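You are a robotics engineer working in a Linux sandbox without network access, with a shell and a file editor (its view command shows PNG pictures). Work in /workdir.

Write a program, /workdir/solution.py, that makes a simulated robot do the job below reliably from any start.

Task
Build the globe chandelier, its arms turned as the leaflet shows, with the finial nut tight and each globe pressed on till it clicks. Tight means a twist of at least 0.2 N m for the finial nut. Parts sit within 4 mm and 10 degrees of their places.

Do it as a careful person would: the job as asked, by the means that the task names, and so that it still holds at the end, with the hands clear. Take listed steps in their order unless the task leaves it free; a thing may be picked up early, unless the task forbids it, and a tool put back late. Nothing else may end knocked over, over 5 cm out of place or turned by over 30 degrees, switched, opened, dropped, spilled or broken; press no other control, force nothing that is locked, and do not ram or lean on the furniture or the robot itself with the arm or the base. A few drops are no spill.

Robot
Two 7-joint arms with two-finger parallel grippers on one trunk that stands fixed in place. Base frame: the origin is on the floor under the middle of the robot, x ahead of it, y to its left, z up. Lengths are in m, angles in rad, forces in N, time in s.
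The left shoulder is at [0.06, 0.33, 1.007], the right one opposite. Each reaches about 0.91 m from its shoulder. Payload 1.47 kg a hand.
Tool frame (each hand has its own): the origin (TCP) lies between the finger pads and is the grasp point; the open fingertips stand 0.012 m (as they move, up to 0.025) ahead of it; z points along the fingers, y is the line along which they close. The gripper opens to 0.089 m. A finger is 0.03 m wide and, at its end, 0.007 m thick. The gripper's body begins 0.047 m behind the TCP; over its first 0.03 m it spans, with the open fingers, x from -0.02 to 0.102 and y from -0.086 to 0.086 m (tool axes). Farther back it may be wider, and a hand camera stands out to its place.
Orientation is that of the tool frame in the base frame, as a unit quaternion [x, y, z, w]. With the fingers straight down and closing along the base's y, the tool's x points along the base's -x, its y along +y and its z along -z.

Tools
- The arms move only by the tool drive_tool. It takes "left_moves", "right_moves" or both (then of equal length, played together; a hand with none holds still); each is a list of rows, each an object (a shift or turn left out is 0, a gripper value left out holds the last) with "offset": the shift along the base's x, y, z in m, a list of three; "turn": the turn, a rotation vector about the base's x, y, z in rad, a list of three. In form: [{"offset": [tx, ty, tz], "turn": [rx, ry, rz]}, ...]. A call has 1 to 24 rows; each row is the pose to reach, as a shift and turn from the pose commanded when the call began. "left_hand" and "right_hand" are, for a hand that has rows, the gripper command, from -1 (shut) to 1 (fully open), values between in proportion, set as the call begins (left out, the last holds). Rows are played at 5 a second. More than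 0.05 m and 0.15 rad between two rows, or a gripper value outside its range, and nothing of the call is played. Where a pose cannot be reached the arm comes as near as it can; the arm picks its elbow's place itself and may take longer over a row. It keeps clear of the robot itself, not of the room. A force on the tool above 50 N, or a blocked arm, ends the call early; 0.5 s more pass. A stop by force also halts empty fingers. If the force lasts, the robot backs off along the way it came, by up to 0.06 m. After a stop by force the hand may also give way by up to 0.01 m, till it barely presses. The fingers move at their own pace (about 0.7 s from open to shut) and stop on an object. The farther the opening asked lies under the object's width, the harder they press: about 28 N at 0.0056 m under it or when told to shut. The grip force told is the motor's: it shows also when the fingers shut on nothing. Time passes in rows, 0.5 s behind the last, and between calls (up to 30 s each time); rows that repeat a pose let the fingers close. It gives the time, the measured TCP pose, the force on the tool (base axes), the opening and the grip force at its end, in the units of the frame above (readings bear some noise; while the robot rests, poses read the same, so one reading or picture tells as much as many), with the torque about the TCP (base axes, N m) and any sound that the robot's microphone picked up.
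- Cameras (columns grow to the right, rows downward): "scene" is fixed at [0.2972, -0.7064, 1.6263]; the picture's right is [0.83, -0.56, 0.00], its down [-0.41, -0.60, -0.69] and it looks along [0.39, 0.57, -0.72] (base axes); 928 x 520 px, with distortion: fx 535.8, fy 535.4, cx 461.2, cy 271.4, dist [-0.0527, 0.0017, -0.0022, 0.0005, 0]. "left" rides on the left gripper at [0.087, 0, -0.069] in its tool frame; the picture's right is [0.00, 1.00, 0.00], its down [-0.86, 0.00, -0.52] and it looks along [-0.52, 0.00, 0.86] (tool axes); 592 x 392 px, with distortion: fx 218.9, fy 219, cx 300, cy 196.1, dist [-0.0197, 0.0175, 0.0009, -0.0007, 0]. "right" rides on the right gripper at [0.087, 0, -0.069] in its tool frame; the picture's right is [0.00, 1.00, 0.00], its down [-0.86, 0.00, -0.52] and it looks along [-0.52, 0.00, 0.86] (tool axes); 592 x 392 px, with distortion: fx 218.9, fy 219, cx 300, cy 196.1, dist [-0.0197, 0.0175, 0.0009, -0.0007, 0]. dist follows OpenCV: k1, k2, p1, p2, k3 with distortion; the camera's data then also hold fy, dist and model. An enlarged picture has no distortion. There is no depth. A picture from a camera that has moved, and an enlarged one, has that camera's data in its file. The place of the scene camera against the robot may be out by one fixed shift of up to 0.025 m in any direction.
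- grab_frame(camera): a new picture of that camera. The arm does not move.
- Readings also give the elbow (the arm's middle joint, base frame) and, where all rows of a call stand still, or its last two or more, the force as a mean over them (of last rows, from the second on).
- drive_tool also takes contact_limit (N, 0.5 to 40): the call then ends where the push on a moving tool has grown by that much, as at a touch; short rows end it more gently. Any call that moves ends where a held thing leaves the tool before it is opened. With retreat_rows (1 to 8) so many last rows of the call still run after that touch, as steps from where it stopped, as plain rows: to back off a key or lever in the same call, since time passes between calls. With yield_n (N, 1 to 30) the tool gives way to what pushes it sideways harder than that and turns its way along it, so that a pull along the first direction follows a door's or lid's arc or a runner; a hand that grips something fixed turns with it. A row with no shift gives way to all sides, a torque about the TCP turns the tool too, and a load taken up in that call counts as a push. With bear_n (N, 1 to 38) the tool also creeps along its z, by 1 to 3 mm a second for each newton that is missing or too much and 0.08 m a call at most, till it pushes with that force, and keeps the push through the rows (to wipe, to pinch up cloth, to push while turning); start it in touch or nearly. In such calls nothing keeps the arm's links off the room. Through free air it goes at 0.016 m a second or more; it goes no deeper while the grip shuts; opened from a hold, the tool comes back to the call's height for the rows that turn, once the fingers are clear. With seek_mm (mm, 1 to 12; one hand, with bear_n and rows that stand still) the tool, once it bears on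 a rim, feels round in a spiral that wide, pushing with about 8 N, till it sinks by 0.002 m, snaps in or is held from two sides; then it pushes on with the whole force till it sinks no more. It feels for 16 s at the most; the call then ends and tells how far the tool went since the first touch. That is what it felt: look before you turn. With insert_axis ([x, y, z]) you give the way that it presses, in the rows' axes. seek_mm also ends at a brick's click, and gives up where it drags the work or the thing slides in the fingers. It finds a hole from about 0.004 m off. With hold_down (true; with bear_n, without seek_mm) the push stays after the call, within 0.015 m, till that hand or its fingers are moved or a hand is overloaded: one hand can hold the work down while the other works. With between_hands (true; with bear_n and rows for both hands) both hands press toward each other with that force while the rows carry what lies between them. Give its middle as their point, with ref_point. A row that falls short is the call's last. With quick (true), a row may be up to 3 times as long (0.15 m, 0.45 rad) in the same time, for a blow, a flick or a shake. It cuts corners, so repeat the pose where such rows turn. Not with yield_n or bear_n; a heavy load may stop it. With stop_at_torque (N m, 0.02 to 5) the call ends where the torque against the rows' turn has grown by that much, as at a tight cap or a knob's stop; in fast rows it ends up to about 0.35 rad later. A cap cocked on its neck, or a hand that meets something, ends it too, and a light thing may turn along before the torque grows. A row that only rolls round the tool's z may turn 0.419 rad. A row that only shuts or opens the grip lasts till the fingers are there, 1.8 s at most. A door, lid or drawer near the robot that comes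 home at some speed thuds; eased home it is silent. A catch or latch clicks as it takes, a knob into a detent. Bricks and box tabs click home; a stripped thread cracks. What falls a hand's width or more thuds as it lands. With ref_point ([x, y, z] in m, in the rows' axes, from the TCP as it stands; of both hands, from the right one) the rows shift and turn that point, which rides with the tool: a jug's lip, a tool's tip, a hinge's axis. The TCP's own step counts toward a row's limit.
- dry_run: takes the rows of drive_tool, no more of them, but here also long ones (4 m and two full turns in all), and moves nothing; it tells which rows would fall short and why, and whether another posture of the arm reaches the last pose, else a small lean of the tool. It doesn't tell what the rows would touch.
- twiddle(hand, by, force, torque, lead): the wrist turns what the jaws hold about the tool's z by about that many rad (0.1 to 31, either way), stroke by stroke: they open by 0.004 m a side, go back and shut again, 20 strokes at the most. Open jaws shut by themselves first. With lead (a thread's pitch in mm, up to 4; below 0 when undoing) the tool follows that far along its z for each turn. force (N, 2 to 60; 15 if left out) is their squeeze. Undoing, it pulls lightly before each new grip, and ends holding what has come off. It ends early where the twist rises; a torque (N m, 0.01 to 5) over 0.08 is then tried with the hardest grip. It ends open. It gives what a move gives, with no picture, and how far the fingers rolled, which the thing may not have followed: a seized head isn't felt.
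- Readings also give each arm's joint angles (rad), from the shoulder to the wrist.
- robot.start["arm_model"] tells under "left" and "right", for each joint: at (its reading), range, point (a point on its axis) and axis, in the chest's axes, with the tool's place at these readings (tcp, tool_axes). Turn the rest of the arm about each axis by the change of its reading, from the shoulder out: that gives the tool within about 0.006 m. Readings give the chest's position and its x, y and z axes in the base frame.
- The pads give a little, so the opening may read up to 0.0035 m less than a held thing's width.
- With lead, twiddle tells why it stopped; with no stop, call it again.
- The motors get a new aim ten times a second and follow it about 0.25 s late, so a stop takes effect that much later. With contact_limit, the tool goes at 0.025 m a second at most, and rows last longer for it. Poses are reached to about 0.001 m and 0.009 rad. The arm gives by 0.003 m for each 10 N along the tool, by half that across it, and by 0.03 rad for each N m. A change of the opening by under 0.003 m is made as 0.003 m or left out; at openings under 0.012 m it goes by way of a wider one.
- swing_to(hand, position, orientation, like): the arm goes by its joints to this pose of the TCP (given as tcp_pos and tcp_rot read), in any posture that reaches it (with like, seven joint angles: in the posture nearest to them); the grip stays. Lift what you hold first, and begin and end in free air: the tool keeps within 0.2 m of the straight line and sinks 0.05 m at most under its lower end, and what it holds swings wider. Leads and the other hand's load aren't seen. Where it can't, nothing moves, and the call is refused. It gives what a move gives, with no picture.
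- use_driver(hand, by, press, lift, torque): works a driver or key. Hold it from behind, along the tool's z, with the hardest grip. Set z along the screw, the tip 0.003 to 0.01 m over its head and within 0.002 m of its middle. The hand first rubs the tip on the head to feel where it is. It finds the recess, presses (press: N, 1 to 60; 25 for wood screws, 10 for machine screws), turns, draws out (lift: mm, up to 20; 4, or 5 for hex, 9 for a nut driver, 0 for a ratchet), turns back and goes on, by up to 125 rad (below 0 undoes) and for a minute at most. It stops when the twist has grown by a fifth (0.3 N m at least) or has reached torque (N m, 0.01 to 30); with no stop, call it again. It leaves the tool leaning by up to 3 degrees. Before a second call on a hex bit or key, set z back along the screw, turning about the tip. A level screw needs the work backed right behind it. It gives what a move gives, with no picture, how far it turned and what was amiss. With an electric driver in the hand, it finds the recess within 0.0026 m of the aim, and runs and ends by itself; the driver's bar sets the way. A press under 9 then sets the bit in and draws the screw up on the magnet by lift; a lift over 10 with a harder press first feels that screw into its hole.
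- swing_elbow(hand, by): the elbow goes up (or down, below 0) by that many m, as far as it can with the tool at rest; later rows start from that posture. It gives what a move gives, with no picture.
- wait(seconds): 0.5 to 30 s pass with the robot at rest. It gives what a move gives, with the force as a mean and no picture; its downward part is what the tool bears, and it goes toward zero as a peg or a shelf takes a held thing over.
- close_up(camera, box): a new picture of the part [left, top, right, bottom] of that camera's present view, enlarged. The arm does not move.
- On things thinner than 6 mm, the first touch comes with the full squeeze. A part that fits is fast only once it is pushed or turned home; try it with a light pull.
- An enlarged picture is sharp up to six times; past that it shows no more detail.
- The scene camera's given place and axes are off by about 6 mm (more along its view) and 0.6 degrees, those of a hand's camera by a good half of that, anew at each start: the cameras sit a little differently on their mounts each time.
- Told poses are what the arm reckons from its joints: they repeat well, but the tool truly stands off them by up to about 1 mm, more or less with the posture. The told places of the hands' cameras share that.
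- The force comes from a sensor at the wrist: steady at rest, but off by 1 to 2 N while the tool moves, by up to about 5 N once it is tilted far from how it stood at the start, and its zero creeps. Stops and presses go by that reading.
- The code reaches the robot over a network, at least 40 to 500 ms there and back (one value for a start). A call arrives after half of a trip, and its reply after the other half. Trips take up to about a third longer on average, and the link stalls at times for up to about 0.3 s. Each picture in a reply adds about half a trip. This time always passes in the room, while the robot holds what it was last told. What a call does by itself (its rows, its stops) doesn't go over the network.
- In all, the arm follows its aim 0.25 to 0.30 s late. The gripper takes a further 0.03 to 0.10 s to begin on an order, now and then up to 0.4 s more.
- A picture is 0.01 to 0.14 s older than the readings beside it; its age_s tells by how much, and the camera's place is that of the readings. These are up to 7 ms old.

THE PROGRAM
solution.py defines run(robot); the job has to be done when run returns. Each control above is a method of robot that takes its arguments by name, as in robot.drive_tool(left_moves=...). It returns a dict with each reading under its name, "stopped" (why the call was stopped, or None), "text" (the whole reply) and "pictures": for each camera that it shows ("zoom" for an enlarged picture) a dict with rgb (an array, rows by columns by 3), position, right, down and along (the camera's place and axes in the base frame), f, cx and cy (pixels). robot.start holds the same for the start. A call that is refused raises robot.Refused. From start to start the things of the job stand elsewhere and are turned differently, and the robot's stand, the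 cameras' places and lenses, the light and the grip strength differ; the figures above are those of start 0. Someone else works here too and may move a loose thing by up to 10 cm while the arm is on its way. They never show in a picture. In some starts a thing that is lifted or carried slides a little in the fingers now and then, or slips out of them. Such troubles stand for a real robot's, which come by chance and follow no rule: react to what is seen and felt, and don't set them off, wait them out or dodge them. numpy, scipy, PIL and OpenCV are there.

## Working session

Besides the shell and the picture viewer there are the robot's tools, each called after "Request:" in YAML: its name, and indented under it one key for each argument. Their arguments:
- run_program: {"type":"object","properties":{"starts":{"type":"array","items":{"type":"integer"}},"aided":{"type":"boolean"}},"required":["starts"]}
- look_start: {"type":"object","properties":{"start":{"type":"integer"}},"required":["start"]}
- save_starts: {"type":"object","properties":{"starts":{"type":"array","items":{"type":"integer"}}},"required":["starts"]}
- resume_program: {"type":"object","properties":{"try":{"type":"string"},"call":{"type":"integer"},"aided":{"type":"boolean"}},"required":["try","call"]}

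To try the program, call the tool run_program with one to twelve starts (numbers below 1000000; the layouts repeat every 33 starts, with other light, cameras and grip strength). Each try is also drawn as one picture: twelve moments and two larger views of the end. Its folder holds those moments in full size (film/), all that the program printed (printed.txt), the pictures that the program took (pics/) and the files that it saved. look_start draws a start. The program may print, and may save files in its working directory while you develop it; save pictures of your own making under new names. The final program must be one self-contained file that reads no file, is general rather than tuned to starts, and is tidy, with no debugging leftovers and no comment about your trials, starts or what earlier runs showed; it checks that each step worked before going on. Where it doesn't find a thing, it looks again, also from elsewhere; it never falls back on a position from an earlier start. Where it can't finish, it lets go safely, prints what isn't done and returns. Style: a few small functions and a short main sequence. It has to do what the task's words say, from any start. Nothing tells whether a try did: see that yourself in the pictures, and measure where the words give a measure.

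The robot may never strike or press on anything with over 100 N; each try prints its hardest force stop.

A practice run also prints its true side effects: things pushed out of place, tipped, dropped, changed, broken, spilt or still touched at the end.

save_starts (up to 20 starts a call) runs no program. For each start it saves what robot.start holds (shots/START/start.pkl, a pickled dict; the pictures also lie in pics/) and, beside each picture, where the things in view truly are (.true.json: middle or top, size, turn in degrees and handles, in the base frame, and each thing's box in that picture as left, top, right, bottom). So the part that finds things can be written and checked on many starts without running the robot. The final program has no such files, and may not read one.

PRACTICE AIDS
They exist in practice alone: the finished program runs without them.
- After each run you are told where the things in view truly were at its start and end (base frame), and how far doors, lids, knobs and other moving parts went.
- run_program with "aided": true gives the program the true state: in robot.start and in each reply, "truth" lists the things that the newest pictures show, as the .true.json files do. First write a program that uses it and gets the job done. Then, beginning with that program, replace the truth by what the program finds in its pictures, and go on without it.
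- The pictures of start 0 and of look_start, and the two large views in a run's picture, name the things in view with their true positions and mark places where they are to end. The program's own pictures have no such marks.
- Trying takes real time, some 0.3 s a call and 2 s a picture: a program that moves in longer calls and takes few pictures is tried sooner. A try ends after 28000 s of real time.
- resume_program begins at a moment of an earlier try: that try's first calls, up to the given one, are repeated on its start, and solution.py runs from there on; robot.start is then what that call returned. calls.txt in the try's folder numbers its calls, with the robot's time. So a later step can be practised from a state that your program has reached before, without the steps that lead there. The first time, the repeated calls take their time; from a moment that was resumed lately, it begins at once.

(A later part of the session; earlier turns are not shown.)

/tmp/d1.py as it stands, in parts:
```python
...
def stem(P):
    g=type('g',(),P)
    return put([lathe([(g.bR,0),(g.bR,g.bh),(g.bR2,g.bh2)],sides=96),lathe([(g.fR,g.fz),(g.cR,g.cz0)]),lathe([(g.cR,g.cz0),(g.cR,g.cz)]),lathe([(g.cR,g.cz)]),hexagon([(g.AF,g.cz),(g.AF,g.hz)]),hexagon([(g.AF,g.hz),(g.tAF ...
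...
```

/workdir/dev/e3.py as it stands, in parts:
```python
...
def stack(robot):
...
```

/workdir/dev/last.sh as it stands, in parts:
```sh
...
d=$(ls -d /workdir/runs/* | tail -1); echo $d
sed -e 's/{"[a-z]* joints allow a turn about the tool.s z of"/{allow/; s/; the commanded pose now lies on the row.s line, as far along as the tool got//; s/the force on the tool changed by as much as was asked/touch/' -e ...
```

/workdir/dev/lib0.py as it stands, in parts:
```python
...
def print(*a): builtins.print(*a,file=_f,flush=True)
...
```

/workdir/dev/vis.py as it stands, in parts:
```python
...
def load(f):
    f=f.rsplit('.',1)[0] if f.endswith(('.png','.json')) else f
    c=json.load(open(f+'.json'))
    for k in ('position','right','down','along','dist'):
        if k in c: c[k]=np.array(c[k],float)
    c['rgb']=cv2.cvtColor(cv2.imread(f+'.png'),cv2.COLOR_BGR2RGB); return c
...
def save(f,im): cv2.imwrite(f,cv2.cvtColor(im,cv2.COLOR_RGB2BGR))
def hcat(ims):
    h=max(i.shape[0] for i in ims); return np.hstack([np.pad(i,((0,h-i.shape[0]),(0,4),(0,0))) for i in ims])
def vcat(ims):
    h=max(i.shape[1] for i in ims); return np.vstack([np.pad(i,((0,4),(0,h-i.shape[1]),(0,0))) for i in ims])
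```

View /tmp/a.png

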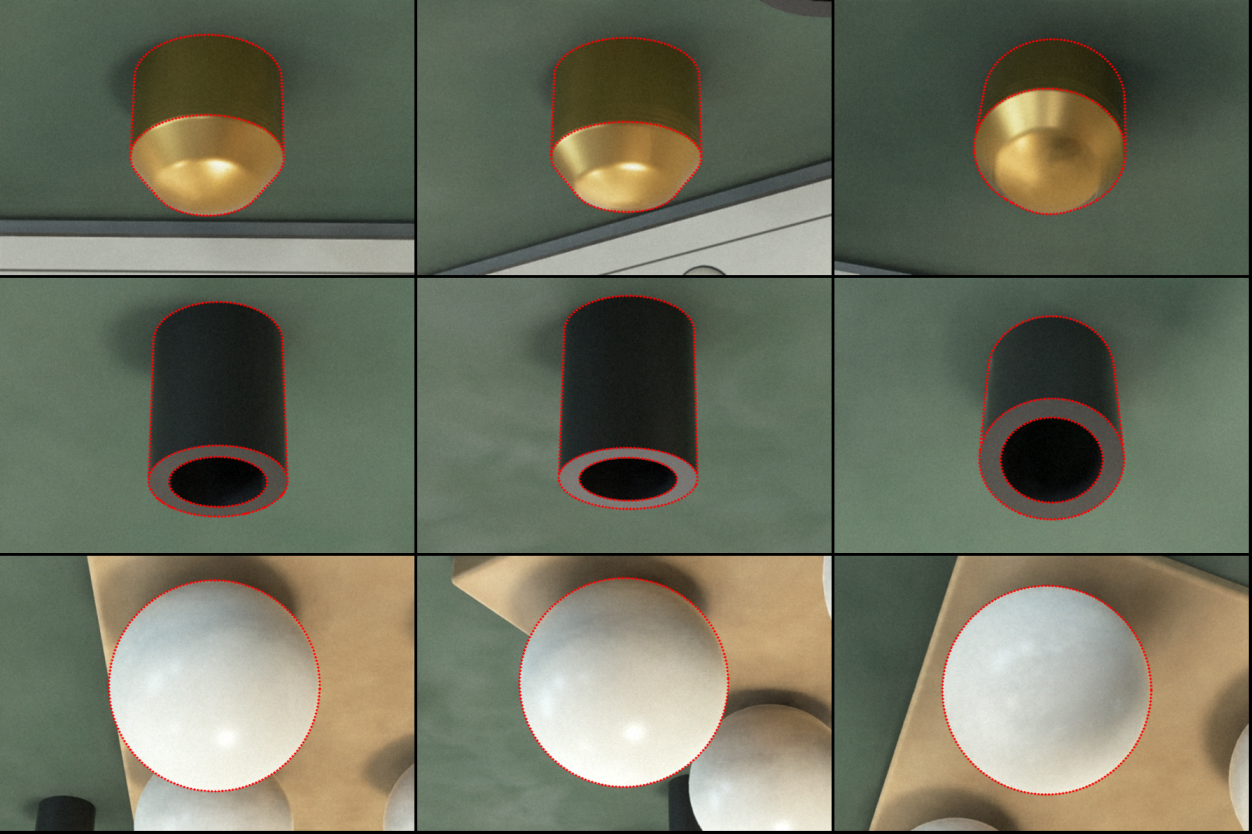

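```bash
cd /workdir
cat > src/a_parts.py <<'EOF'
"""Build the globe chandelier as its leaflet shows.

Order: stem, long arm, sleeve, medium arm (+60 degrees seen from above), sleeve,
short arm (+120 degrees), finial nut, six globes.  Parts are found by colour in the
hand cameras and measured by fitting their outlines to the edges in enlarged pictures.
Poses are 4 x 4 matrices in the base frame; a part's origin is the middle of its foot.
"""
import itertools
from dataclasses import dataclass

import cv2
import numpy as np
from numpy.linalg import inv, norm
from scipy.spatial.transform import Rotation

TABLE = 0.74                        # height of the table top
UP = np.array([0.0, 0.0, 1.0])
DEG = np.pi / 180


class Trouble(Exception):
    """A step did not work out."""


# ---------------------------------------------------------------- poses

def heading(angle):
    return np.array([np.cos(angle), np.sin(angle), 0.0])


def bearing(vector):
    return np.arctan2(vector[1], vector[0])


def wrap(angle, period=2 * np.pi):
    return (angle + period / 2) % period - period / 2


def turn(vector):
    return cv2.Rodrigues(np.array(vector, float))[0]


def pose(position=(0, 0, 0), rotation=(0, 0, 0)):
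    place = np.eye(4)
    place[:3, :3], place[:3, 3] = turn(rotation), position
    return place


def moved(points, place):
    return np.asarray(points) @ place[:3, :3].T + place[:3, 3]


def raised(place, height):
    return pose(height * UP) @ place


# ---------------------------------------------------------------- the parts
# A shape is a list of convex pieces, each a set of points in m.

def lathe(profile, x=0.0, sides=48, phase=0.0):
    """A turned piece; the profile lists (radius, height) in mm."""
    angles = phase + np.arange(sides) * 2 * np.pi / sides
    return np.array([(r * heading(a) + z * UP) / 1000 + (x, 0, 0) for r, z in profile for a in angles])


def hexagon(profile):
    """Like lathe, for (width across flats, height); two flats face along x."""
    return lathe([(w / np.sqrt(3), z) for w, z in profile], sides=6, phase=30 * DEG)


def block(*coordinates):
    return np.array(list(itertools.product(*coordinates)), float)


def socket_shape(x=0.0):
    return [lathe([(14, 0), (14, 23.4)], x), lathe([(14, 23.4), (13.4, 24)], x),
            lathe([(7, 24), (7, 38), (5, 41)], x), lathe([(5, 41)], x)]


def hub_shape():
    return [lathe([(16, 0), (16, 20)]), lathe([(16, 20)]), hexagon([(14.4, 20)])]


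def stem_shape(covered=60):
    """The stem, its hexagonal shaft showing from that height (mm) up."""
    shaft = hexagon([(14, min(covered, 174)), (14, 175)]).reshape(2, 6, 3)
    flats = [shaft[:, [k, k - 1]].reshape(4, 3) for k in range(6)]
    tip = [hexagon([(14, 175), (10.1, 179)]), lathe([(3.9, 179), (3.9, 188.3), (3, 190)]), lathe([(3, 190)])]
    foot = [lathe([(78, 0), (78, 18), (76.6, 19.8)], sides=120),
            lathe([(16.2, 27), (11.8, 33), (11.8, 60)]), lathe([(11.8, 60)])]
    return foot + (flats + tip if covered < 190 else [])


@dataclass
class Part:
    name: str
    colour: str
    shape: list
    marks: list             # (x, z, radius) of the details that are looked at enlarged
    radius: float           # of the body, or of an arm's bar
    height: float
    grip: tuple = (0, 0)    # x and z of the TCP when the part is held
    opening: float = 0.05   # of the fingers as they come down on it
    reach: float = 0.0      # from an arm's hub to its sockets


def brass_arm(name, reach, grip):
    bar = [block((-reach, reach), (-0.006, 0.006), zs) for zs in ((0.0007, 0.0113), (0.0113,))]
    return Part(name, "brass", bar + hub_shape() + socket_shape(-reach) + socket_shape(reach),
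                [(0, 0.012, 0.024), (-reach, 0.02, 0.028)], 0.006, 0.02, (-grip, 0.0275), 0.036, reach)


STEM = Part("stem", "brass", stem_shape(), [(0, 0.178, 0.02), (0, 0.02, 0.085)], 0.078, 0.03)
LONG = brass_arm("long arm", 0.15, 0.08)
MEDIUM = brass_arm("medium arm", 0.115, 0.06)
SHORT = brass_arm("short arm", 0.08, 0.042)
SLEEVE = Part("sleeve", "black", [lathe([(12, 0), (12, 30)]), lathe([(12, 30)]), lathe([(8.4, 30)])],
              [(0, 0.015, 0.026)], 0.012, 0.03, (0, 0.035))
NUT = Part("finial nut", "brass", [lathe([(13.4, 0), (13.4, 17)]), lathe([(13.4, 17), (8.9, 23.1), (0, 26)])],
           [(0, 0.013, 0.025)], 0.0134, 0.026, (0, 0.029))
GLOBE = Part("globe", "white", [lathe([(26.6 * np.cos(a), 24.2 + 26.6 * np.sin(a))
                                      for a in np.arange(-66, 91, 6) * DEG], sides=60)],
             [(0, 0.024, 0.037)], 0.0265, 0.051, (0, 0.03), 0.066)
SOCKET = Part("socket", "brass", socket_shape(), [(0, 0.02, 0.033)], 0.014, 0.024)

# What goes on the stem, with the height of its seat and its turn against the long arm.
STACK = [(LONG, 0.06, 0), (SLEEVE, 0.08, 0), (MEDIUM, 0.11, 60 * DEG),
         (SLEEVE, 0.13, 0), (SHORT, 0.16, 120 * DEG), (NUT, 0.18, 0)]


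EOF
cat > src/b_vision.py <<'EOF'
# ---------------------------------------------------------------- pictures

def finger_shape(gap):
    """Rough outline of what the gripper hides from its own camera, in the tool frame."""
    tip, half = 0.025 - 0.013 * (gap / 0.089) ** 3, gap / 2
    pieces = [block((-0.02, 0.022), (-0.06, 0.06), (-0.06, -0.046))]
    for side in (-1, 1):
        pad = block((-0.015, 0.015), (half, half + 0.008), (tip, tip - 0.04))
        back = block((-0.015, 0.015), (half + 0.004, half + 0.014), (tip - 0.017, tip - 0.04))
        link = np.vstack([block((-0.017, 0.017), (half + 0.006, half + 0.022), (tip - 0.036,)),
                          block((-0.017, 0.017), (0.014, 0.05 + half * 0.6), (-0.055,))])
        pieces += [piece * (1, side, 1) for piece in (pad, back, link)]
    return pieces


def fill(mask, pixels):
    corners = np.clip(pixels, -1e5, 1e5).round().astype(np.int32)
    cv2.fillConvexPoly(mask, cv2.convexHull(corners), 1)


class View:
    """One picture.  `fix` puts the camera's told place right: a shift and a turn in its own axes."""

    def __init__(self, picture, fix, blind=()):
        self.picture, self.rgb, self.fix, self.tensors = picture, picture["rgb"], fix, {}
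        self.axes = np.array([picture[k] for k in ("right", "down", "along")], float)
        self.hidden = np.zeros(self.rgb.shape[:2], np.uint8)
        for piece in blind:
            fill(self.hidden, self.pixels(piece))
        self.hidden = cv2.dilate(self.hidden, np.ones((5, 5), np.uint8))

    def pixels(self, points, refix=np.zeros(6)):
        pic, fix = self.picture, self.fix + refix
        p = ((points - pic["position"]) @ self.axes.T - fix[:3]) @ turn(fix[3:])
        depth = np.maximum(p[..., 2], 0.005)
        x, y = p[..., 0] / depth, p[..., 1] / depth
        k1, k2, p1, p2, _ = pic.get("dist", np.zeros(5))
        r2 = np.minimum(x * x + y * y, 4.0)
        k = 1 + k1 * r2 + k2 * r2 * r2
        x, y = (x * k + 2 * p1 * x * y + p2 * (r2 + 2 * x * x),
                y * k + 2 * p2 * x * y + p1 * (r2 + 2 * y * y))
        return np.stack([x * pic["f"] + pic["cx"], y * pic.get("fy", pic["f"]) + pic["cy"]], -1)

    def edge_strength(self, pixels, normals, blur):
        """How strong an edge lies across each normal at these pixels, from 0 to 1."""
        if blur not in self.tensors:
            soft = cv2.GaussianBlur(np.sqrt(self.rgb.astype(np.float32) + 8), (0, 0), blur)
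            gy, gx = np.gradient(soft * np.hypot(blur, 1), axis=(0, 1))
            self.tensors[blur] = np.dstack([(a * b).sum(2) for a, b in ((gx, gx), (gx, gy), (gy, gy))])
        tensor = cv2.remap(self.tensors[blur], pixels.astype(np.float32), None, cv2.INTER_LINEAR)
        (xx, xy, yy), (nx, ny) = tensor.transpose(2, 0, 1), normals.T
        across = np.maximum(xx * nx * nx + 2 * xy * nx * ny + yy * ny * ny, 0)
        strength = np.maximum(np.sqrt(across) - np.sqrt(np.maximum(xx + yy - across, 0)), 0)
        return strength / (strength + 0.25)


# ---------------------------------------------------------------- fitting outlines to edges
# A fit varies x: the part's shift and turn in its own axes, then a change of the camera's fix.

def outline(view, shape, place, refix):
    """Points (part frame) on the visible outlines of a shape, and their normals in the picture."""
    eye = moved(view.picture["position"], inv(place))
    hidden, points, normals = view.hidden.copy(), [], []
    height, width = hidden.shape
    for piece in sorted(shape[::-1], key=lambda p: (-round(p[:, 2].max(), 5), round(norm(p.mean(0) - eye), 5))):
        pixels = view.pixels(moved(piece, place), refix)
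        ring = cv2.convexHull(pixels.astype(np.float32), returnPoints=False)[:, 0]
        ring = np.append(ring, ring[0])
        steps = np.diff(pixels[ring], axis=0)
        run = np.append(0, np.cumsum(norm(steps, axis=1) + 1e-9))
        at = np.linspace(0, run[-1], int(np.clip(run[-1] / 5, 8, 800)) + 2)[1:-1]
        side = np.searchsorted(run, at) - 1
        spots = np.stack([np.interp(at, run, piece[ring, k]) for k in range(3)], 1)
        u, v = view.pixels(moved(spots, place), refix).round().astype(int).T
        seen = (u > 3) & (v > 3) & (u < width - 4) & (v < height - 4)
        seen[seen] = hidden[v[seen], u[seen]] == 0
        points.append(spots[seen])
        normals.append((steps[side] @ [[0, -1], [1, 0]] / np.diff(run)[side, None])[seen])
        fill(hidden, pixels[ring])
    return np.vstack(points), np.vstack(normals)


def traced(view, shape, place, x):
    """The outline's pixels for x, their normals, and their slopes by x."""
    points, normals = outline(view, shape, place @ pose(x[:3], x[3:6]), x[6:])
    here, *near = [view.pixels(moved(points, place @ pose(y[:3], y[3:6])), y[6:])
                   for y in x + np.vstack([np.zeros(12), np.eye(12) * 1e-5])]
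    return here, normals, (np.stack(near, -1) - here[..., None]) / 1e-5


def search(views, shape, place, span):
    """The x that matches best on a grid reaching `span` each way (three ways at the most)."""
    x, span = np.zeros(12), np.pad(np.array(span, float), (0, 12 - len(span)))
    for span in (span, span / 4):
        grid = block(*[np.linspace(-s, s, 17 if s else 1) for s in span])
        score = np.zeros(len(grid))
        for view in views:
            here, normals, slopes = (a[::2] for a in traced(view, shape, place, x))
            if len(here):
                blur = np.clip(round(norm(slopes * span / 8, axis=1).mean(0).max() * 0.6), 1, 6)
                shifted = here + (slopes @ grid.T).transpose(2, 0, 1)
                score += view.edge_strength(shifted, normals, float(blur)).sum(1)
        x = x + grid[score.argmax()]
    return x


def refine(views, shape, place, x, spread, widths=(5, 3, 2, 1.5, 1.5)):
    """Pull the outline onto the nearest edges; `spread` is how far x is expected to lie from 0.

    Returns x and the share of the outline that lies on an edge.
    """
    offsets = np.arange(-4, 4.01, 0.1)[:, None]
    prior = np.diag((np.pad(np.array(spread, float), (0, 12 - len(spread))) + 1e-6) ** -2)
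    for width in widths:
        rows, misses, weights = [np.zeros((0, 12))], [[]], [[]]
        for view in views:
            here, normals, slopes = traced(view, shape, place, x)
            if len(here):
                strength = view.edge_strength(here + width * offsets[..., None] * normals, normals, 1.2)
                peak = (strength > np.roll(strength, 1, 0)) & (strength >= np.roll(strength, -1, 0))
                best = (strength * peak * np.exp(-0.5 * (offsets / 1.5) ** 2)).argmax(0)
                rows.append(np.einsum("ni,nik->nk", normals, slopes))
                misses.append(width * offsets[best, 0])
                weights.append(strength[best, np.arange(len(best))])
        rows, misses, weights = np.vstack(rows), np.concatenate(misses), np.concatenate(weights)
        if len(misses) < 20:
            return x, 0.0
        step = np.zeros(12)
        for _ in range(6):
            w = 0.15 * (weights / (1 + ((misses - rows @ step) / (0.7 * width)) ** 2)) ** 2
            step = np.linalg.solve(rows.T @ (rows * w[:, None]) + prior, rows.T @ (w * misses) - prior @ x)
        x = x + step
    return x, float(np.mean((np.abs(misses - rows @ step) < 2) & (weights > 0.25)))


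def fit(views, shape, place, span, spread):
    """The pose near `place` at which the shape matches the pictures, and how well (0 to 1)."""
    x, match = refine(views, shape, place, search(views, shape, place, span), spread)
    return place @ pose(x[:3], x[3:6]), match


# ---------------------------------------------------------------- spotting parts by colour

CELL = 0.002
PLAN = block(np.arange(0.40, 1.0, CELL), np.arange(-0.7, 0.7, CELL), (TABLE,)).reshape(-1, 700, 3)


def colour_plan(view, height):
    """Maps over the cells of PLAN, at this height above the table: where each colour shows."""
    pixels = view.pixels(PLAN + height * UP).astype(np.float32)
    seen = cv2.remap(1 - view.hidden, pixels, None, cv2.INTER_NEAREST) > 0
    rgb = cv2.remap(cv2.GaussianBlur(view.rgb, (0, 0), 0.7), pixels, None, cv2.INTER_LINEAR) + 4.0
    table = np.median(rgb[seen & (np.abs(PLAN[..., 0] - 0.66) < 0.15)], axis=0)
    ratio = np.log(rgb / table)
    warmth, light = ratio[..., 0] - ratio[..., 2], ratio.mean(-1)
    maps = {"brass": warmth > 0.5, "black": (light < -0.6) & (warmth < 0.35),
            "white": (light > 0.45) & (warmth < 0.3),
            "table": (np.abs(ratio[..., 0] - ratio[..., 1]) < 0.13) & (np.abs(light) < 0.55), "seen": seen}
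    return {name: (cells & seen).astype(np.float32) for name, cells in maps.items()}


def footprint(part, yaw):
    """Two masks about a part's middle: the cells that it covers, and a band round it."""
    half = round((part.reach + part.radius + 0.05) / CELL)
    cells = np.dstack(np.mgrid[-half:half + 1, -half:half + 1]) * CELL @ turn(yaw * UP)[:2, :2]
    x, y = np.abs(cells).transpose(2, 0, 1)
    distance = np.hypot(np.maximum(x - part.reach, 0), y) - part.radius
    if not part.reach:
        return distance < 0, np.abs(distance - 0.02) < 0.008
    knobs = np.minimum(np.hypot(x, y), np.hypot(x - part.reach, y)) - 0.014
    return np.minimum(distance, knobs) < 0, (np.abs(distance - 0.028) < 0.008) & (x > part.reach / 2)


def spot(view, part, most=8):
    """Poses at which the colours in a picture suggest the part, the likeliest first."""
    maps = colour_plan(view, part.height / 2)
    inside = maps[part.colour]
    outside = maps["seen"] * (1 - inside) * (1 - maps["white"])
    yaws = np.arange(-90, 90, 3) * DEG if part.reach else [0.0]
    scores = []
    for yaw in yaws:
        body, band = (mask.astype(np.float32) / mask.sum() for mask in footprint(part, yaw))
        scores.append(cv2.filter2D(inside, -1, body) * cv2.filter2D(outside, -1, band) ** 2)
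    turned, score = np.argmax(scores, 0), cv2.GaussianBlur(np.max(scores, 0), (0, 0), 1)
    peaks = np.argwhere((score >= cv2.dilate(score, np.ones((15, 15)))) & (score > 0.25))
    peaks = sorted(map(tuple, peaks), key=lambda cell: -score[cell])[:most]
    return [(pose(PLAN[cell], yaws[turned[cell]] * UP), score[cell]) for cell in peaks]


EOF
cat > dev/vt.py <<'EOF'
import sys; sys.path.insert(0,'/workdir/dev')
from vis import load, save, hcat, vcat
import glob, json, time, pickle
for _f in sorted(glob.glob('/workdir/src/[ab]*.py')): exec(compile(open(_f).read(),_f,'exec'))
np.set_printoptions(precision=4, suppress=True, linewidth=200)
MOUNT_=np.array([[0,1,0],[-.857,0,-.5153],[-.5153,0,.857]])
def toolpose(p):
    A=np.array([p['right'],p['down'],p['along']]); T=np.eye(4); T[:3,:3]=A.T@MOUNT_; T[:3,3]=p['position']-T[:3,:3]@np.array([0.087,0,-0.069]); return T
def mk(f,gap=0.089,fix=np.zeros(6),blind=()):
    p=load(f); T=toolpose(p); return View(p,fix,[moved(q,T) for q in finger_shape(gap)]+list(blind))
def draw(v,shape=None,place=None,scale=1,refix=np.zeros(6)):
    im=cv2.resize(v.rgb,None,fx=scale,fy=scale,interpolation=cv2.INTER_CUBIC)
    m=cv2.resize(v.hidden,None,fx=scale,fy=scale,interpolation=cv2.INTER_NEAREST)
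    cs,_=cv2.findContours(m,cv2.RETR_LIST,cv2.CHAIN_APPROX_NONE); cv2.drawContours(im,cs,-1,(0,255,255),1)
    if shape is not None:
        h,n,_=traced(v,shape,place,np.r_[np.zeros(6),refix])
        for u in h: cv2.circle(im,tuple((((u+0.5)*scale-0.5)*16).round().astype(int)),14,(255,0,0),-1,cv2.LINE_AA,4)
    return im
def txt(p): return '(%.4f %.4f %.4f y%.1f)'%(*p[:3,3],bearing(p[:3,0])/DEG)
EOF
cat > /tmp/t2.py <<'EOF'
exec(open('/workdir/dev/vt.py').read())
names={'stem':STEM,'long':LONG,'medium':MEDIUM,'short':SHORT,'sleeve':SLEEVE,'nut':NUT,'globe':GLOBE}
ims=[]
for s in range(20):
    T={}
    for cam in ('left','right','scene'):
        for t in json.load(open(f'shots/{s}/pics/000_{cam}.true.json'))['things']: T[(t['name'],tuple(t['centre']))]=t
    line=f'{s:2d} '
    for cam,ns in (('left',('stem','long','medium','short')),('right',('sleeve','nut','globe'))):
        v=mk(f'shots/{s}/pics/000_{cam}')
        m=colour_plan(v,0.012); im=np.zeros(m['seen'].shape+(3,),np.uint8); im[m['seen']>0]=(90,90,200); im[m['table']>0]=(0,110,0); im[m['brass']>0]=(255,180,0); im[m['white']>0]=255; im[m['black']>0]=(255,0,0)
        im=im[::-1,::-1]; ims.append(im[:,:420] if cam=='left' else im[:,280:])
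        for n in ns:
            ts=[np.array(t['centre'][:2]) for t in T.values() if n in t['name']]
            c=spot(v,names[n]); line+=f' |{n[:3]}'
            for p,sc in c[:len(ts)+1]:
                e=min([norm(p[:2,3]-t) for t in ts]+[9]); line+=f' {sc*100:.0f}'+(f'({e*1000:.0f})' if e<.02 else 'x')
    print(line)
save('/tmp/a.png',cv2.resize(vcat([hcat(ims[i:i+8]) for i in range(0,40,8)]),None,fx=.58,fy=.58,interpolation=cv2.INTER_AREA))
EOF
time python /tmp/t2.py
```

```text
 0  |ste 96(3) |lon 47x 46x |med 57x 49x |sho 68x 59x |sle 78(16) 71(7) 69x |nut 66x 65x |glo 99(7) 99(12) 97(7) 96(8) 52(11) 49(7) 31x
 1  |ste 39(10) |lon 82(2) 63x |med 75x 73x |sho 91(12) 65x |sle 73(10) 69(7) 68x |nut 63x 59(7) |glo 99(5) 99(10) 99(11) 99(5) 99(11) 98(8) 27x
 2  |ste 40(9) |lon 64x 62x |med 77x 55x |sho 88(10) 67x |sle 79(5) 71x 64(2) |nut 77(1) 62x |glo 100(6) 100(13) 99(12) 99(6) 97(15) 95(13) 30x
 3  |ste 49(11) |lon 76(5) 59x |med 71x 71x |sho 89(5) 60x |sle 79x |nut 76x 69(2) |glo 98x 75x 49x 28x
 4  |ste 67(9) |lon 64x 61x |med 78x 77x |sho 89(15) 76x |sle 83(5) 80(8) 72x |nut 76(7) 68x |glo 99(10) 98(12) 98(14) 98(17) 97(18) 95(13) 29x
 5  |ste 63(7) |lon 85(10) 59x |med 70x 69x |sho 94(9) 75x |sle 85(17) 79x 29x |nut 87(18) 34x |glo 95(11) 55(5) 40(13) 32x 26x
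 6  |ste 38(13) |lon 82(7) 55x |med 67x 67x |sho 89(5) 62x |sle 72x 61x 58x |nut 68x 65x |glo 99(8) 99(11) 99(10) 99(12) 99(16) 98(17) 28x
 7  |ste 98(9) |lon 74(19) 63x |med 77x 75x |sho 93(17) 66x |sle 79x |nut |glo 76x 51(17) 41x 31x 31x
 8  |ste 71x |lon 90(6) 60x |med 80x 79x |sho 94(7) 81x |sle 85(15) 78(14) 70x |nut 79(17) 60x |glo 99(5) 99(8) 98(4) 97(7) 58(9) 42(7)
 9  |ste 86(8) |lon 60x 59x |med 73x 71x |sho 92(8) 67x |sle 79(16) 72x 55x |nut 60x 58x |glo 99(3) 99(1) 98(4) 98(7) 97(8) 96(4) 31x
10  |ste 81(10) |lon 71(17) 58x |med 69x 65x |sho 93(10) 58x |sle 78(14) 69x 62x |nut 84(17) 64x |glo 99(5) 99(8) 99(4) 99(11) 99(11) 98(7) 28x
11  |ste 81(12) |lon 62x 58x |med 74x 72x |sho 94(9) 64x |sle 78x 75(15) |nut 40x |glo 83(14) 64(9) 37x 32x
12  |ste 88(12) |lon 77(4) 58x |med 70x 67x |sho 93(9) 61x |sle 78x 59x 54(16) |nut 77(13) 50x |glo 94(16) 50(7) 42x 29x
13  |ste 54x |lon 80(8) 59x |med 72x 70x |sho 91(6) 61x |sle 77x 31(9) |nut 87(12) |glo 71x 31x
14  |ste 98(2) |lon 63x 60x |med 76x 75x |sho 92(13) 65x |sle 80(10) 74(7) 71x |nut 67x 65x |glo 100(7) 99(12) 99(6) 98(11) 73(11) 59(10) 27x
15  |ste 96(5) |lon 59x 57x |med 71x 69x |sho 93(9) 60x |sle 75(15) 73(14) 69x |nut 67x 66x |glo 100(5) 99(9) 99(12) 98(8) 98(14) 97(9) 32x
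16  |ste 38x |lon 58x 58x |med 74x 54x |sho 92(14) 66x |sle 76(16) 65x 63x |nut 81(15) 69x |glo 99(8) 99(8) 98(11) 98(16) 98(15) 97(10) 31x
17  |ste 38(16) |lon 57x 56x |med 72x 57x |sho 88(4) 74x |sle 77x |nut 49x 32x |glo 75(9) 40(17) 37(11) 30x
18  |ste 94(2) |lon 60x 59x |med 73x 71x |sho 94(14) 62x |sle 77x 43x 31x |nut 27x 27x |glo 86(9) 45(7) 43(13) 31x 30x 27x 25x
19  |ste 95(11) |lon 63(9) 59x |med 71x 70x |sho 94(5) 60x |sle 78x 39(14) 38(13) |nut 42x |glo 88x 57x 46x 32x
real	1m57.671s
user	1m50.067s
sys	0m5.751s
```

View /tmp/a.png

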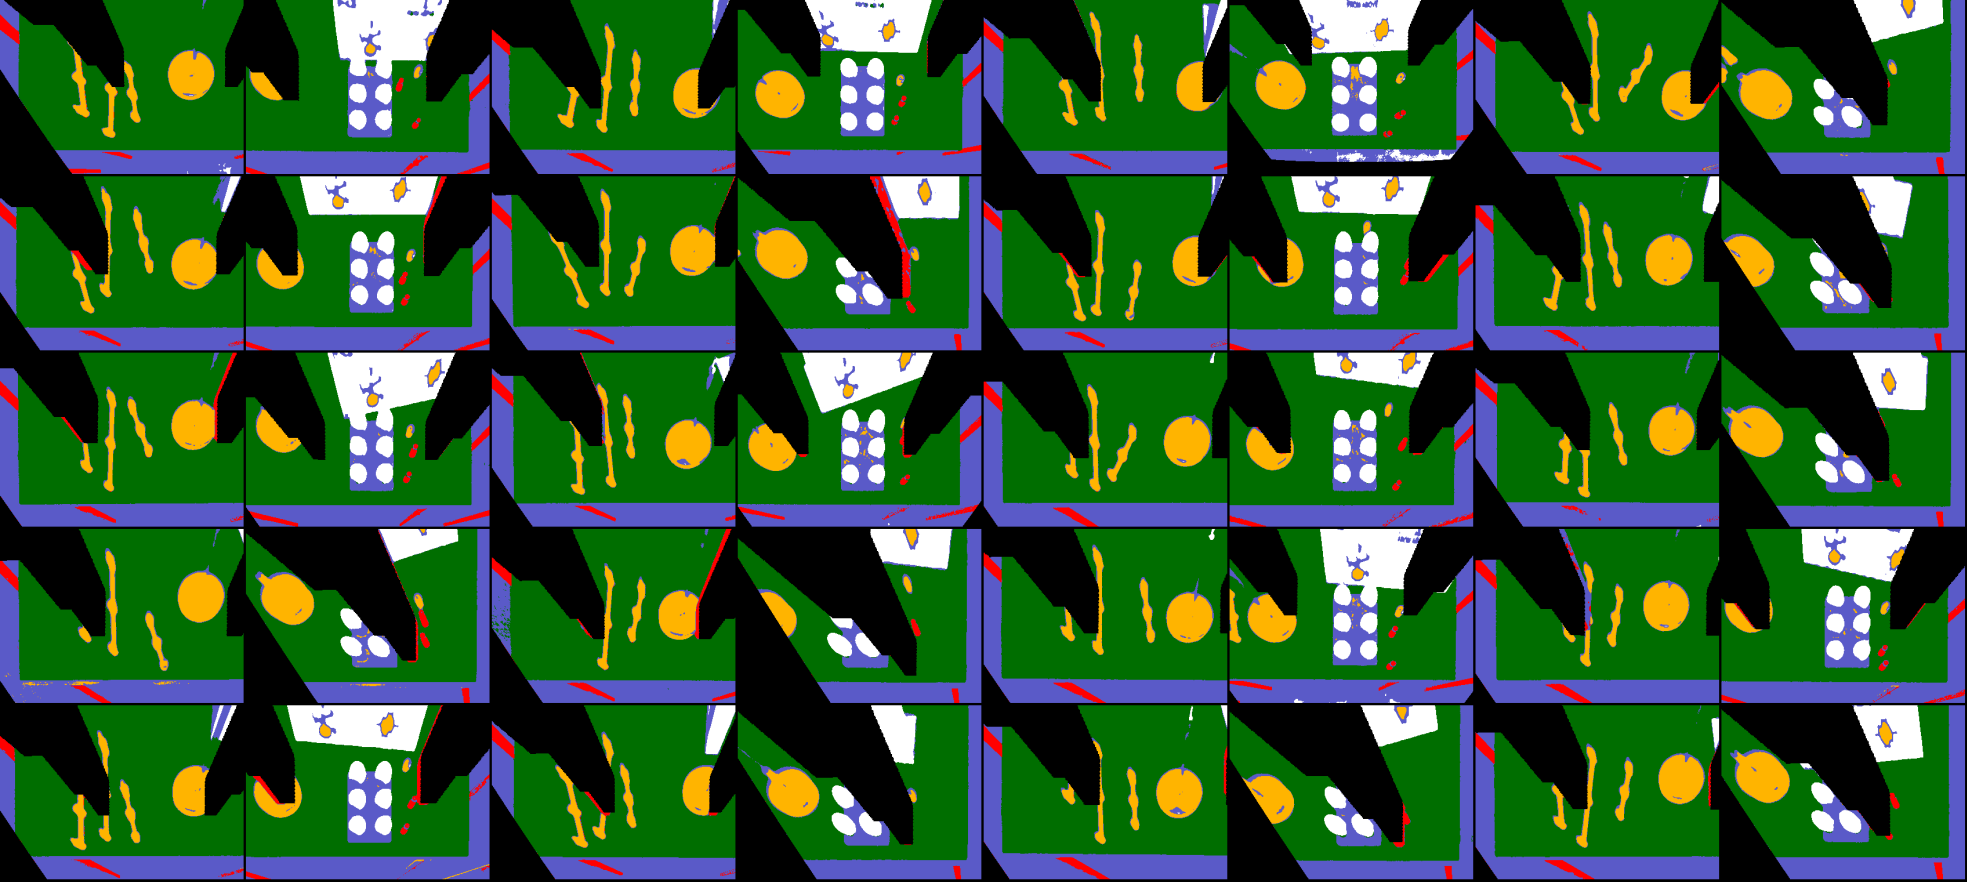

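```bash
cd /workdir && df -h /workdir | tail -1; grep -h "heard" runs/008_start0/log.txt | cut -c1-700 | head -3; grep -h "^tw " runs/008_start0/log.txt | cut -c1-700; grep -h "^touch\|^seat" runs/008_start0/log.txt | cut -c1-420 | head -8; head -12 runs/009_start0/calls.txt | cut -c1-150
```

```text
/dev/vda        252G  1.6G   80G   2% /
[(np.float64(0.956), -0.6), (np.float64(0.9549), -0.4), (np.float64(0.9548), -0.5), (np.float64(0.9537), -0.5), (np.float64(0.9532), 0.8), (np.float64(0.9529), 1.9), (np.float64(0.9523), 3.3), (np.float64(0.9521), 5.3), (np.float64(0.952), 4.9), (np.float64(0.9514), 6.2), (np.float64(0.9511), 7.9), (np.float64(0.9509), 9.7), (np.float64(0.9508), 9.6), (np.float64(0.9502), 11.7), (np.float64(0.9499), 13.0), (np.float64(0.9498), 13.4), (np.float64(0.9496), 15.0, 'heard: snap'), (np.float64(0.9495), 16.5), (np.float64(0.9494), 18.4), (np.float64(0.9493), 19.9), (np.float64(0.9492), 21.7), (np.float64(0.9491), 23.0), (np.float64(0.9491), 23.3), (np.float64(0.9488), 24.8), (np.float64(0.9488), 26
tw right t 322.7 p [ 0.5901 -0.0411  0.9547] rv [ 0.37  0.49 69.38] F [0.1, 0.6, -0.2] T [-0.09, 0.05, 0.02] gap 0.041 0.1 q [2.927, -0.73, -2.082, 1.401, -0.627, 1.381, 2.784] stop None {'fingers rolled': 19.199, 'strokes': 7}
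tw right t 383.5 p [ 0.5901 -0.0412  0.9525] rv [ 0.97  0.12 68.97] F [0.1, 0.6, 0.1] T [-0.1, 0.04, 0.01] gap 0.041 0.1 q [2.913, -0.733, -2.072, 1.415, -0.627, 1.365, 2.791] stop None {'fingers rolled': 15.708, 'strokes': 6}
tw right t 427.5 p [ 0.5901 -0.0423  0.9523] rv [  0.36   0.85 -63.91] F [-0.1, 0.8, 0.3] T [-0.12, 0.03, 0.01] gap 0.0402 0.0 q [2.793, -1.075, -1.616, 1.382, -1.061, 1.614, -0.991] stop the twist at the wrist rose to the torque asked for {'fingers rolled': 4.067, 'strokes': 5}
seat left t 67.8 p [ 0.587  -0.1193  0.828 ] rv [-0.51 -0.25 88.78] F [2.4, -1.7, 1.4] T [0.09, 0.02, -0.18] gap 0.0121 27.2 q [0.375, 1.054, 0.67, 0.993, -0.609, 1.258, -0.637] stop None {"left joints allow a turn about the tool's z of": [2.443, -4.014]}
seat right t 101.2 p [ 0.5888 -0.0405  0.8895] rv [  0.12   0.23 -29.91] F [0.2, 0.3, 0.0] T [-0.05, 0.03, -0.01] gap 0.023 27.8 q [2.899, -0.794, -2.1, 1.525, -0.705, 1.234, -1.714] stop None {"right joints allow a turn about the tool's z of": [4.887, -1.396]}
seat left t 149.1 p [ 0.5372 -0.0099  0.8745] rv [ -0.23   0.12 -30.85] F [0.1, -0.9, 0.7] T [0.14, 0.01, 0.0] gap 0.0 22.0 q [-0.269, 0.929, 1.255, 1.614, -0.909, 1.29, -2.538] stop None {"left joints allow a turn about the tool's z of": [0.524, -6.109]}
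seat right t 178.9 p [ 0.5891 -0.0405  0.9029] rv [  0.12   0.12 -29.55] F [-2.0, 0.5, 0.2] T [-0.08, -0.01, 0.02] gap 0.0242 28.5 q [2.892, -0.792, -2.072, 1.504, -0.71, 1.269, -1.717] stop None {"right joints allow a turn about the tool's z of": [4.887, -1.396]}
seat left t 214.1 p [ 0.5545 -0.059   0.926 ] rv [ 0.    0.35 29.07] F [2.1, 0.5, -0.4] T [0.13, -0.02, 0.02] gap 0.0121 27.6 q [-0.003, 0.887, 1.112, 1.299, -0.777, 1.41, -1.573] stop None {"left joints allow a turn about the tool's z of": [1.571, -4.887]}
touch right t 258.7 p [ 0.5899 -0.0395  0.9571] rv [ -0.13   0.13 -90.08] F [1.4, 0.9, 0.4] T [-0.04, 0.05, 0.0] gap 0.0269 27.9 q [2.957, -0.693, -2.14, 1.408, -0.583, 1.356, -0.735] stop stopped in row 8 (right hand): the force on the tool changed by as much as was asked; the commanded pose now lies on the row's line, as far along as the tool got {"right joints allow a turn about the tool's z of": [3.84, -2.443]}
touch right t 450.6 p [ 0.5889 -0.1894  0.8747] rv [  0.24   0.   -60.16] F [0.1, 0.7, 0.6] T [-0.12, 0.03, 0.02] gap 0.0526 27.7 q [2.334, -1.178, -1.574, 1.772, -1.185, 1.487, -1.143] stop stopped in row 9 (right hand): the force on the tool changed by as much as was asked; the commanded pose now lies on the row's line, as far along as the tool got {"right joints allow a turn about the tool's z of": [4.712, -1.92]}
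touch right t 506.6 p [ 0.6884 -0.0981  0.9073] rv [  0.12  -0.24 -60.  ] F [-0.3, 0.5, -0.6] T [-0.08, -0.02, 0.01] gap 0.053 27.6 q [2.916, -1.255, -1.642, 1.012, -1.267, 1.674, -1.302] stop None {"right joints allow a turn about the tool's z of": [4.363, -1.745]}
1 1.4 s drive_tool
2 2.5 s drive_tool
3 4.8 s drive_tool
4 6.5 s drive_tool
5 6.8 s grab_frame
6 7.3 s close_up
7 7.9 s close_up
8 8.4 s close_up
9 9.7 s drive_tool
10 12.2 s drive_tool
11 14.5 s drive_tool
12 14.9 s grab_frame
```

```bash
cd /workdir && sed -e 's/{"[a-z]* joints allow.*//' -e "s/'size': [^]]*], //g; s/'name': //g; s/'centre': //g" runs/008_start0/log.txt | sed -n 22,42p | cut -c1-330; cat runs/008_start0/printed.txt | cut -c1-600 | head
```

```text
lifted right t 89.5 p [ 0.5759 -0.4551  0.9886] rv [ -0.12  -0.12 -59.9 ] F [0.0, 0.5, -0.2] T [-0.08, 0.01, 0.01] gap 0.023 28.7 q [1.916, -0.396, -1.976, 1.733, -0.384, 1.265, -2.065] stop None {}
seat right t 101.2 p [ 0.5888 -0.0405  0.8895] rv [  0.12   0.23 -29.91] F [0.2, 0.3, 0.0] T [-0.05, 0.03, -0.01] gap 0.023 27.8 q [2.899, -0.794, -2.1, 1.525, -0.705, 1.234, -1.714] stop None 
 right t 103.0 p [ 0.5889 -0.0404  0.8899] rv [  0.23   0.12 -29.91] F [0.3, 0.2, 0.1] T [-0.02, 0.04, 0.0] gap 0.0394 0.1 q [2.899, -0.794, -2.1, 1.525, -0.705, 1.234, -1.714] stop None 
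[{'spacer sleeve', [0.589, -0.04, 0.835], 'yaw': -75.0, 'tilt': 0, 'foot_top_z': [0.82, 0.85]}, {'spacer sleeve', [0.71, -0.396, 0.755], 'yaw': -92.0, 'tilt': 0, 'foot_top_z': [0.74, 0.77]}]
above left t 115.2 p [0.6685 0.4186 0.8002] rv [ 0.   -0.11  7.22] F [-0.2, -0.4, 0.6] T [0.06, -0.03, 0.0] gap 0.0343 0.0 q [-0.883, 1.026, 1.066, 1.517, -0.948, 1.175, -2.653] stop None {}
gripped left t 118.4 p [0.6688 0.4167 0.7676] rv [ 0.   -0.11  6.65] F [-0.4, -0.2, 0.6] T [0.04, -0.06, 0.01] gap 0.0 22.5 q [-0.862, 1.07, 1.023, 1.524, -0.981, 1.122, -2.646] stop None 
above left t 127.4 p [0.6768 0.3338 0.7994] rv [-0.11  0.11  9.18] F [0.1, -0.8, 0.7] T [0.12, 0.02, 0.01] gap 0.0347 0.1 q [-0.733, 1.028, 1.054, 1.504, -0.937, 1.175, -2.489] stop None {}
gripped left t 130.7 p [0.6771 0.3338 0.7682] rv [-0.11  0.    8.72] F [-0.6, -0.4, 0.6] T [0.11, -0.07, 0.04] gap 0.0121 28.3 q [-0.716, 1.068, 1.014, 1.51, -0.97, 1.122, -2.484] stop None 
lifted left t 134.0 p [0.6765 0.3343 0.8183] rv [-0.11  0.    8.72] F [-0.1, -0.6, 0.4] T [0.1, -0.02, 0.0] gap 0.0 22.7 q [-0.737, 0.99, 1.063, 1.503, -0.902, 1.194, -2.512] stop None {}
[{'medium brass arm', [0.732, 0.342, 0.76], 'yaw': 12.0, 'tilt': 0, 'foot_top_z': [0.74, 0.781]}]
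over left t 141.9 p [ 0.5378 -0.0093  0.9631] rv [ -0.23   0.12 -30.85] F [0.0, -0.8, 0.3] T [0.12, 0.0, 0.0] gap 0.0 22.8 q [-0.26, 0.834, 1.335, 1.478, -0.806, 1.457, -2.599] stop None {}
[{'medium brass arm', [0.732, 0.342, 0.76], 'yaw': 12.0, 'tilt': 0, 'foot_top_z': [0.74, 0.781]}] [ 0.589 -0.04   0.835]
in left t 145.8 p [ 0.5377 -0.008   0.9304] rv [ -0.23   0.12 -30.85] F [0.2, -0.6, 0.6] T [0.1, 0.02, 0.0] gap 0.0 23.2 q [-0.274, 0.859, 1.306, 1.543, -0.833, 1.388, -2.581] stop None 
seat left t 149.1 p [ 0.5372 -0.0099  0.8745] rv [ -0.23   0.12 -30.85] F [0.1, -0.9, 0.7] T [0.14, 0.01, 0.0] gap 0.0 22.0 q [-0.269, 0.929, 1.255, 1.614, -0.909, 1.29, -2.538] stop None 
[{'medium brass arm', [0.732, 0.342, 0.76], 'yaw': 12.0, 'tilt': 0, 'foot_top_z': [0.74, 0.781]}]
gripped right t 164.0 p [ 0.7103 -0.396   0.7754] rv [ -0.12   0.12 -60.26] F [-0.1, 0.8, 0.1] T [-0.12, 0.0, 0.02] gap 0.0242 28.3 q [2.529, -1.044, -2.334, 1.3, -0.77, 1.119, -1.815] stop None 
lifted right t 168.1 p [ 0.7095 -0.3958  0.9901] rv [  0.     0.12 -60.1 ] F [0.0, 0.6, -0.4] T [-0.07, 0.03, 0.0] gap 0.0242 27.9 q [2.608, -0.855, -2.238, 0.953, -0.635, 1.573, -1.932] stop None {}
seat right t 178.9 p [ 0.5891 -0.0405  0.9029] rv [  0.12   0.12 -29.55] F [-2.0, 0.5, 0.2] T [-0.08, -0.01, 0.02] gap 0.0242 28.5 q [2.892, -0.792, -2.072, 1.504, -0.71, 1.269, -1.717] stop None 
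 right t 180.8 p [ 0.5899 -0.0396  0.9031] rv [  0.12   0.12 -29.55] F [-0.1, 0.5, -0.1] T [-0.07, 0.02, 0.01] gap 0.0402 0.1 q [2.896, -0.794, -2.073, 1.501, -0.71, 1.271, -1.717] stop None 
[{'spacer sleeve', [0.588, -0.04, 0.835], 'yaw': -75.0, 'tilt': 0, 'foot_top_z': [0.82, 0.85]}, {'spacer sleeve', [0.59, -0.04, 0.865], 'yaw': -61.0, 'tilt': 0, 'foot_top_z': [0.85, 0.88]}]
above left t 193.3 p [0.6334 0.236  0.7993] rv [-0.11 -0.34  7.91] F [0.1, -0.8, 0.6] T [0.12, 0.01, -0.01] gap 0.0347 0.0 q [-0.695, 0.983, 1.129, 1.695, -0.981, 1.131, -2.276] stop None {}
```

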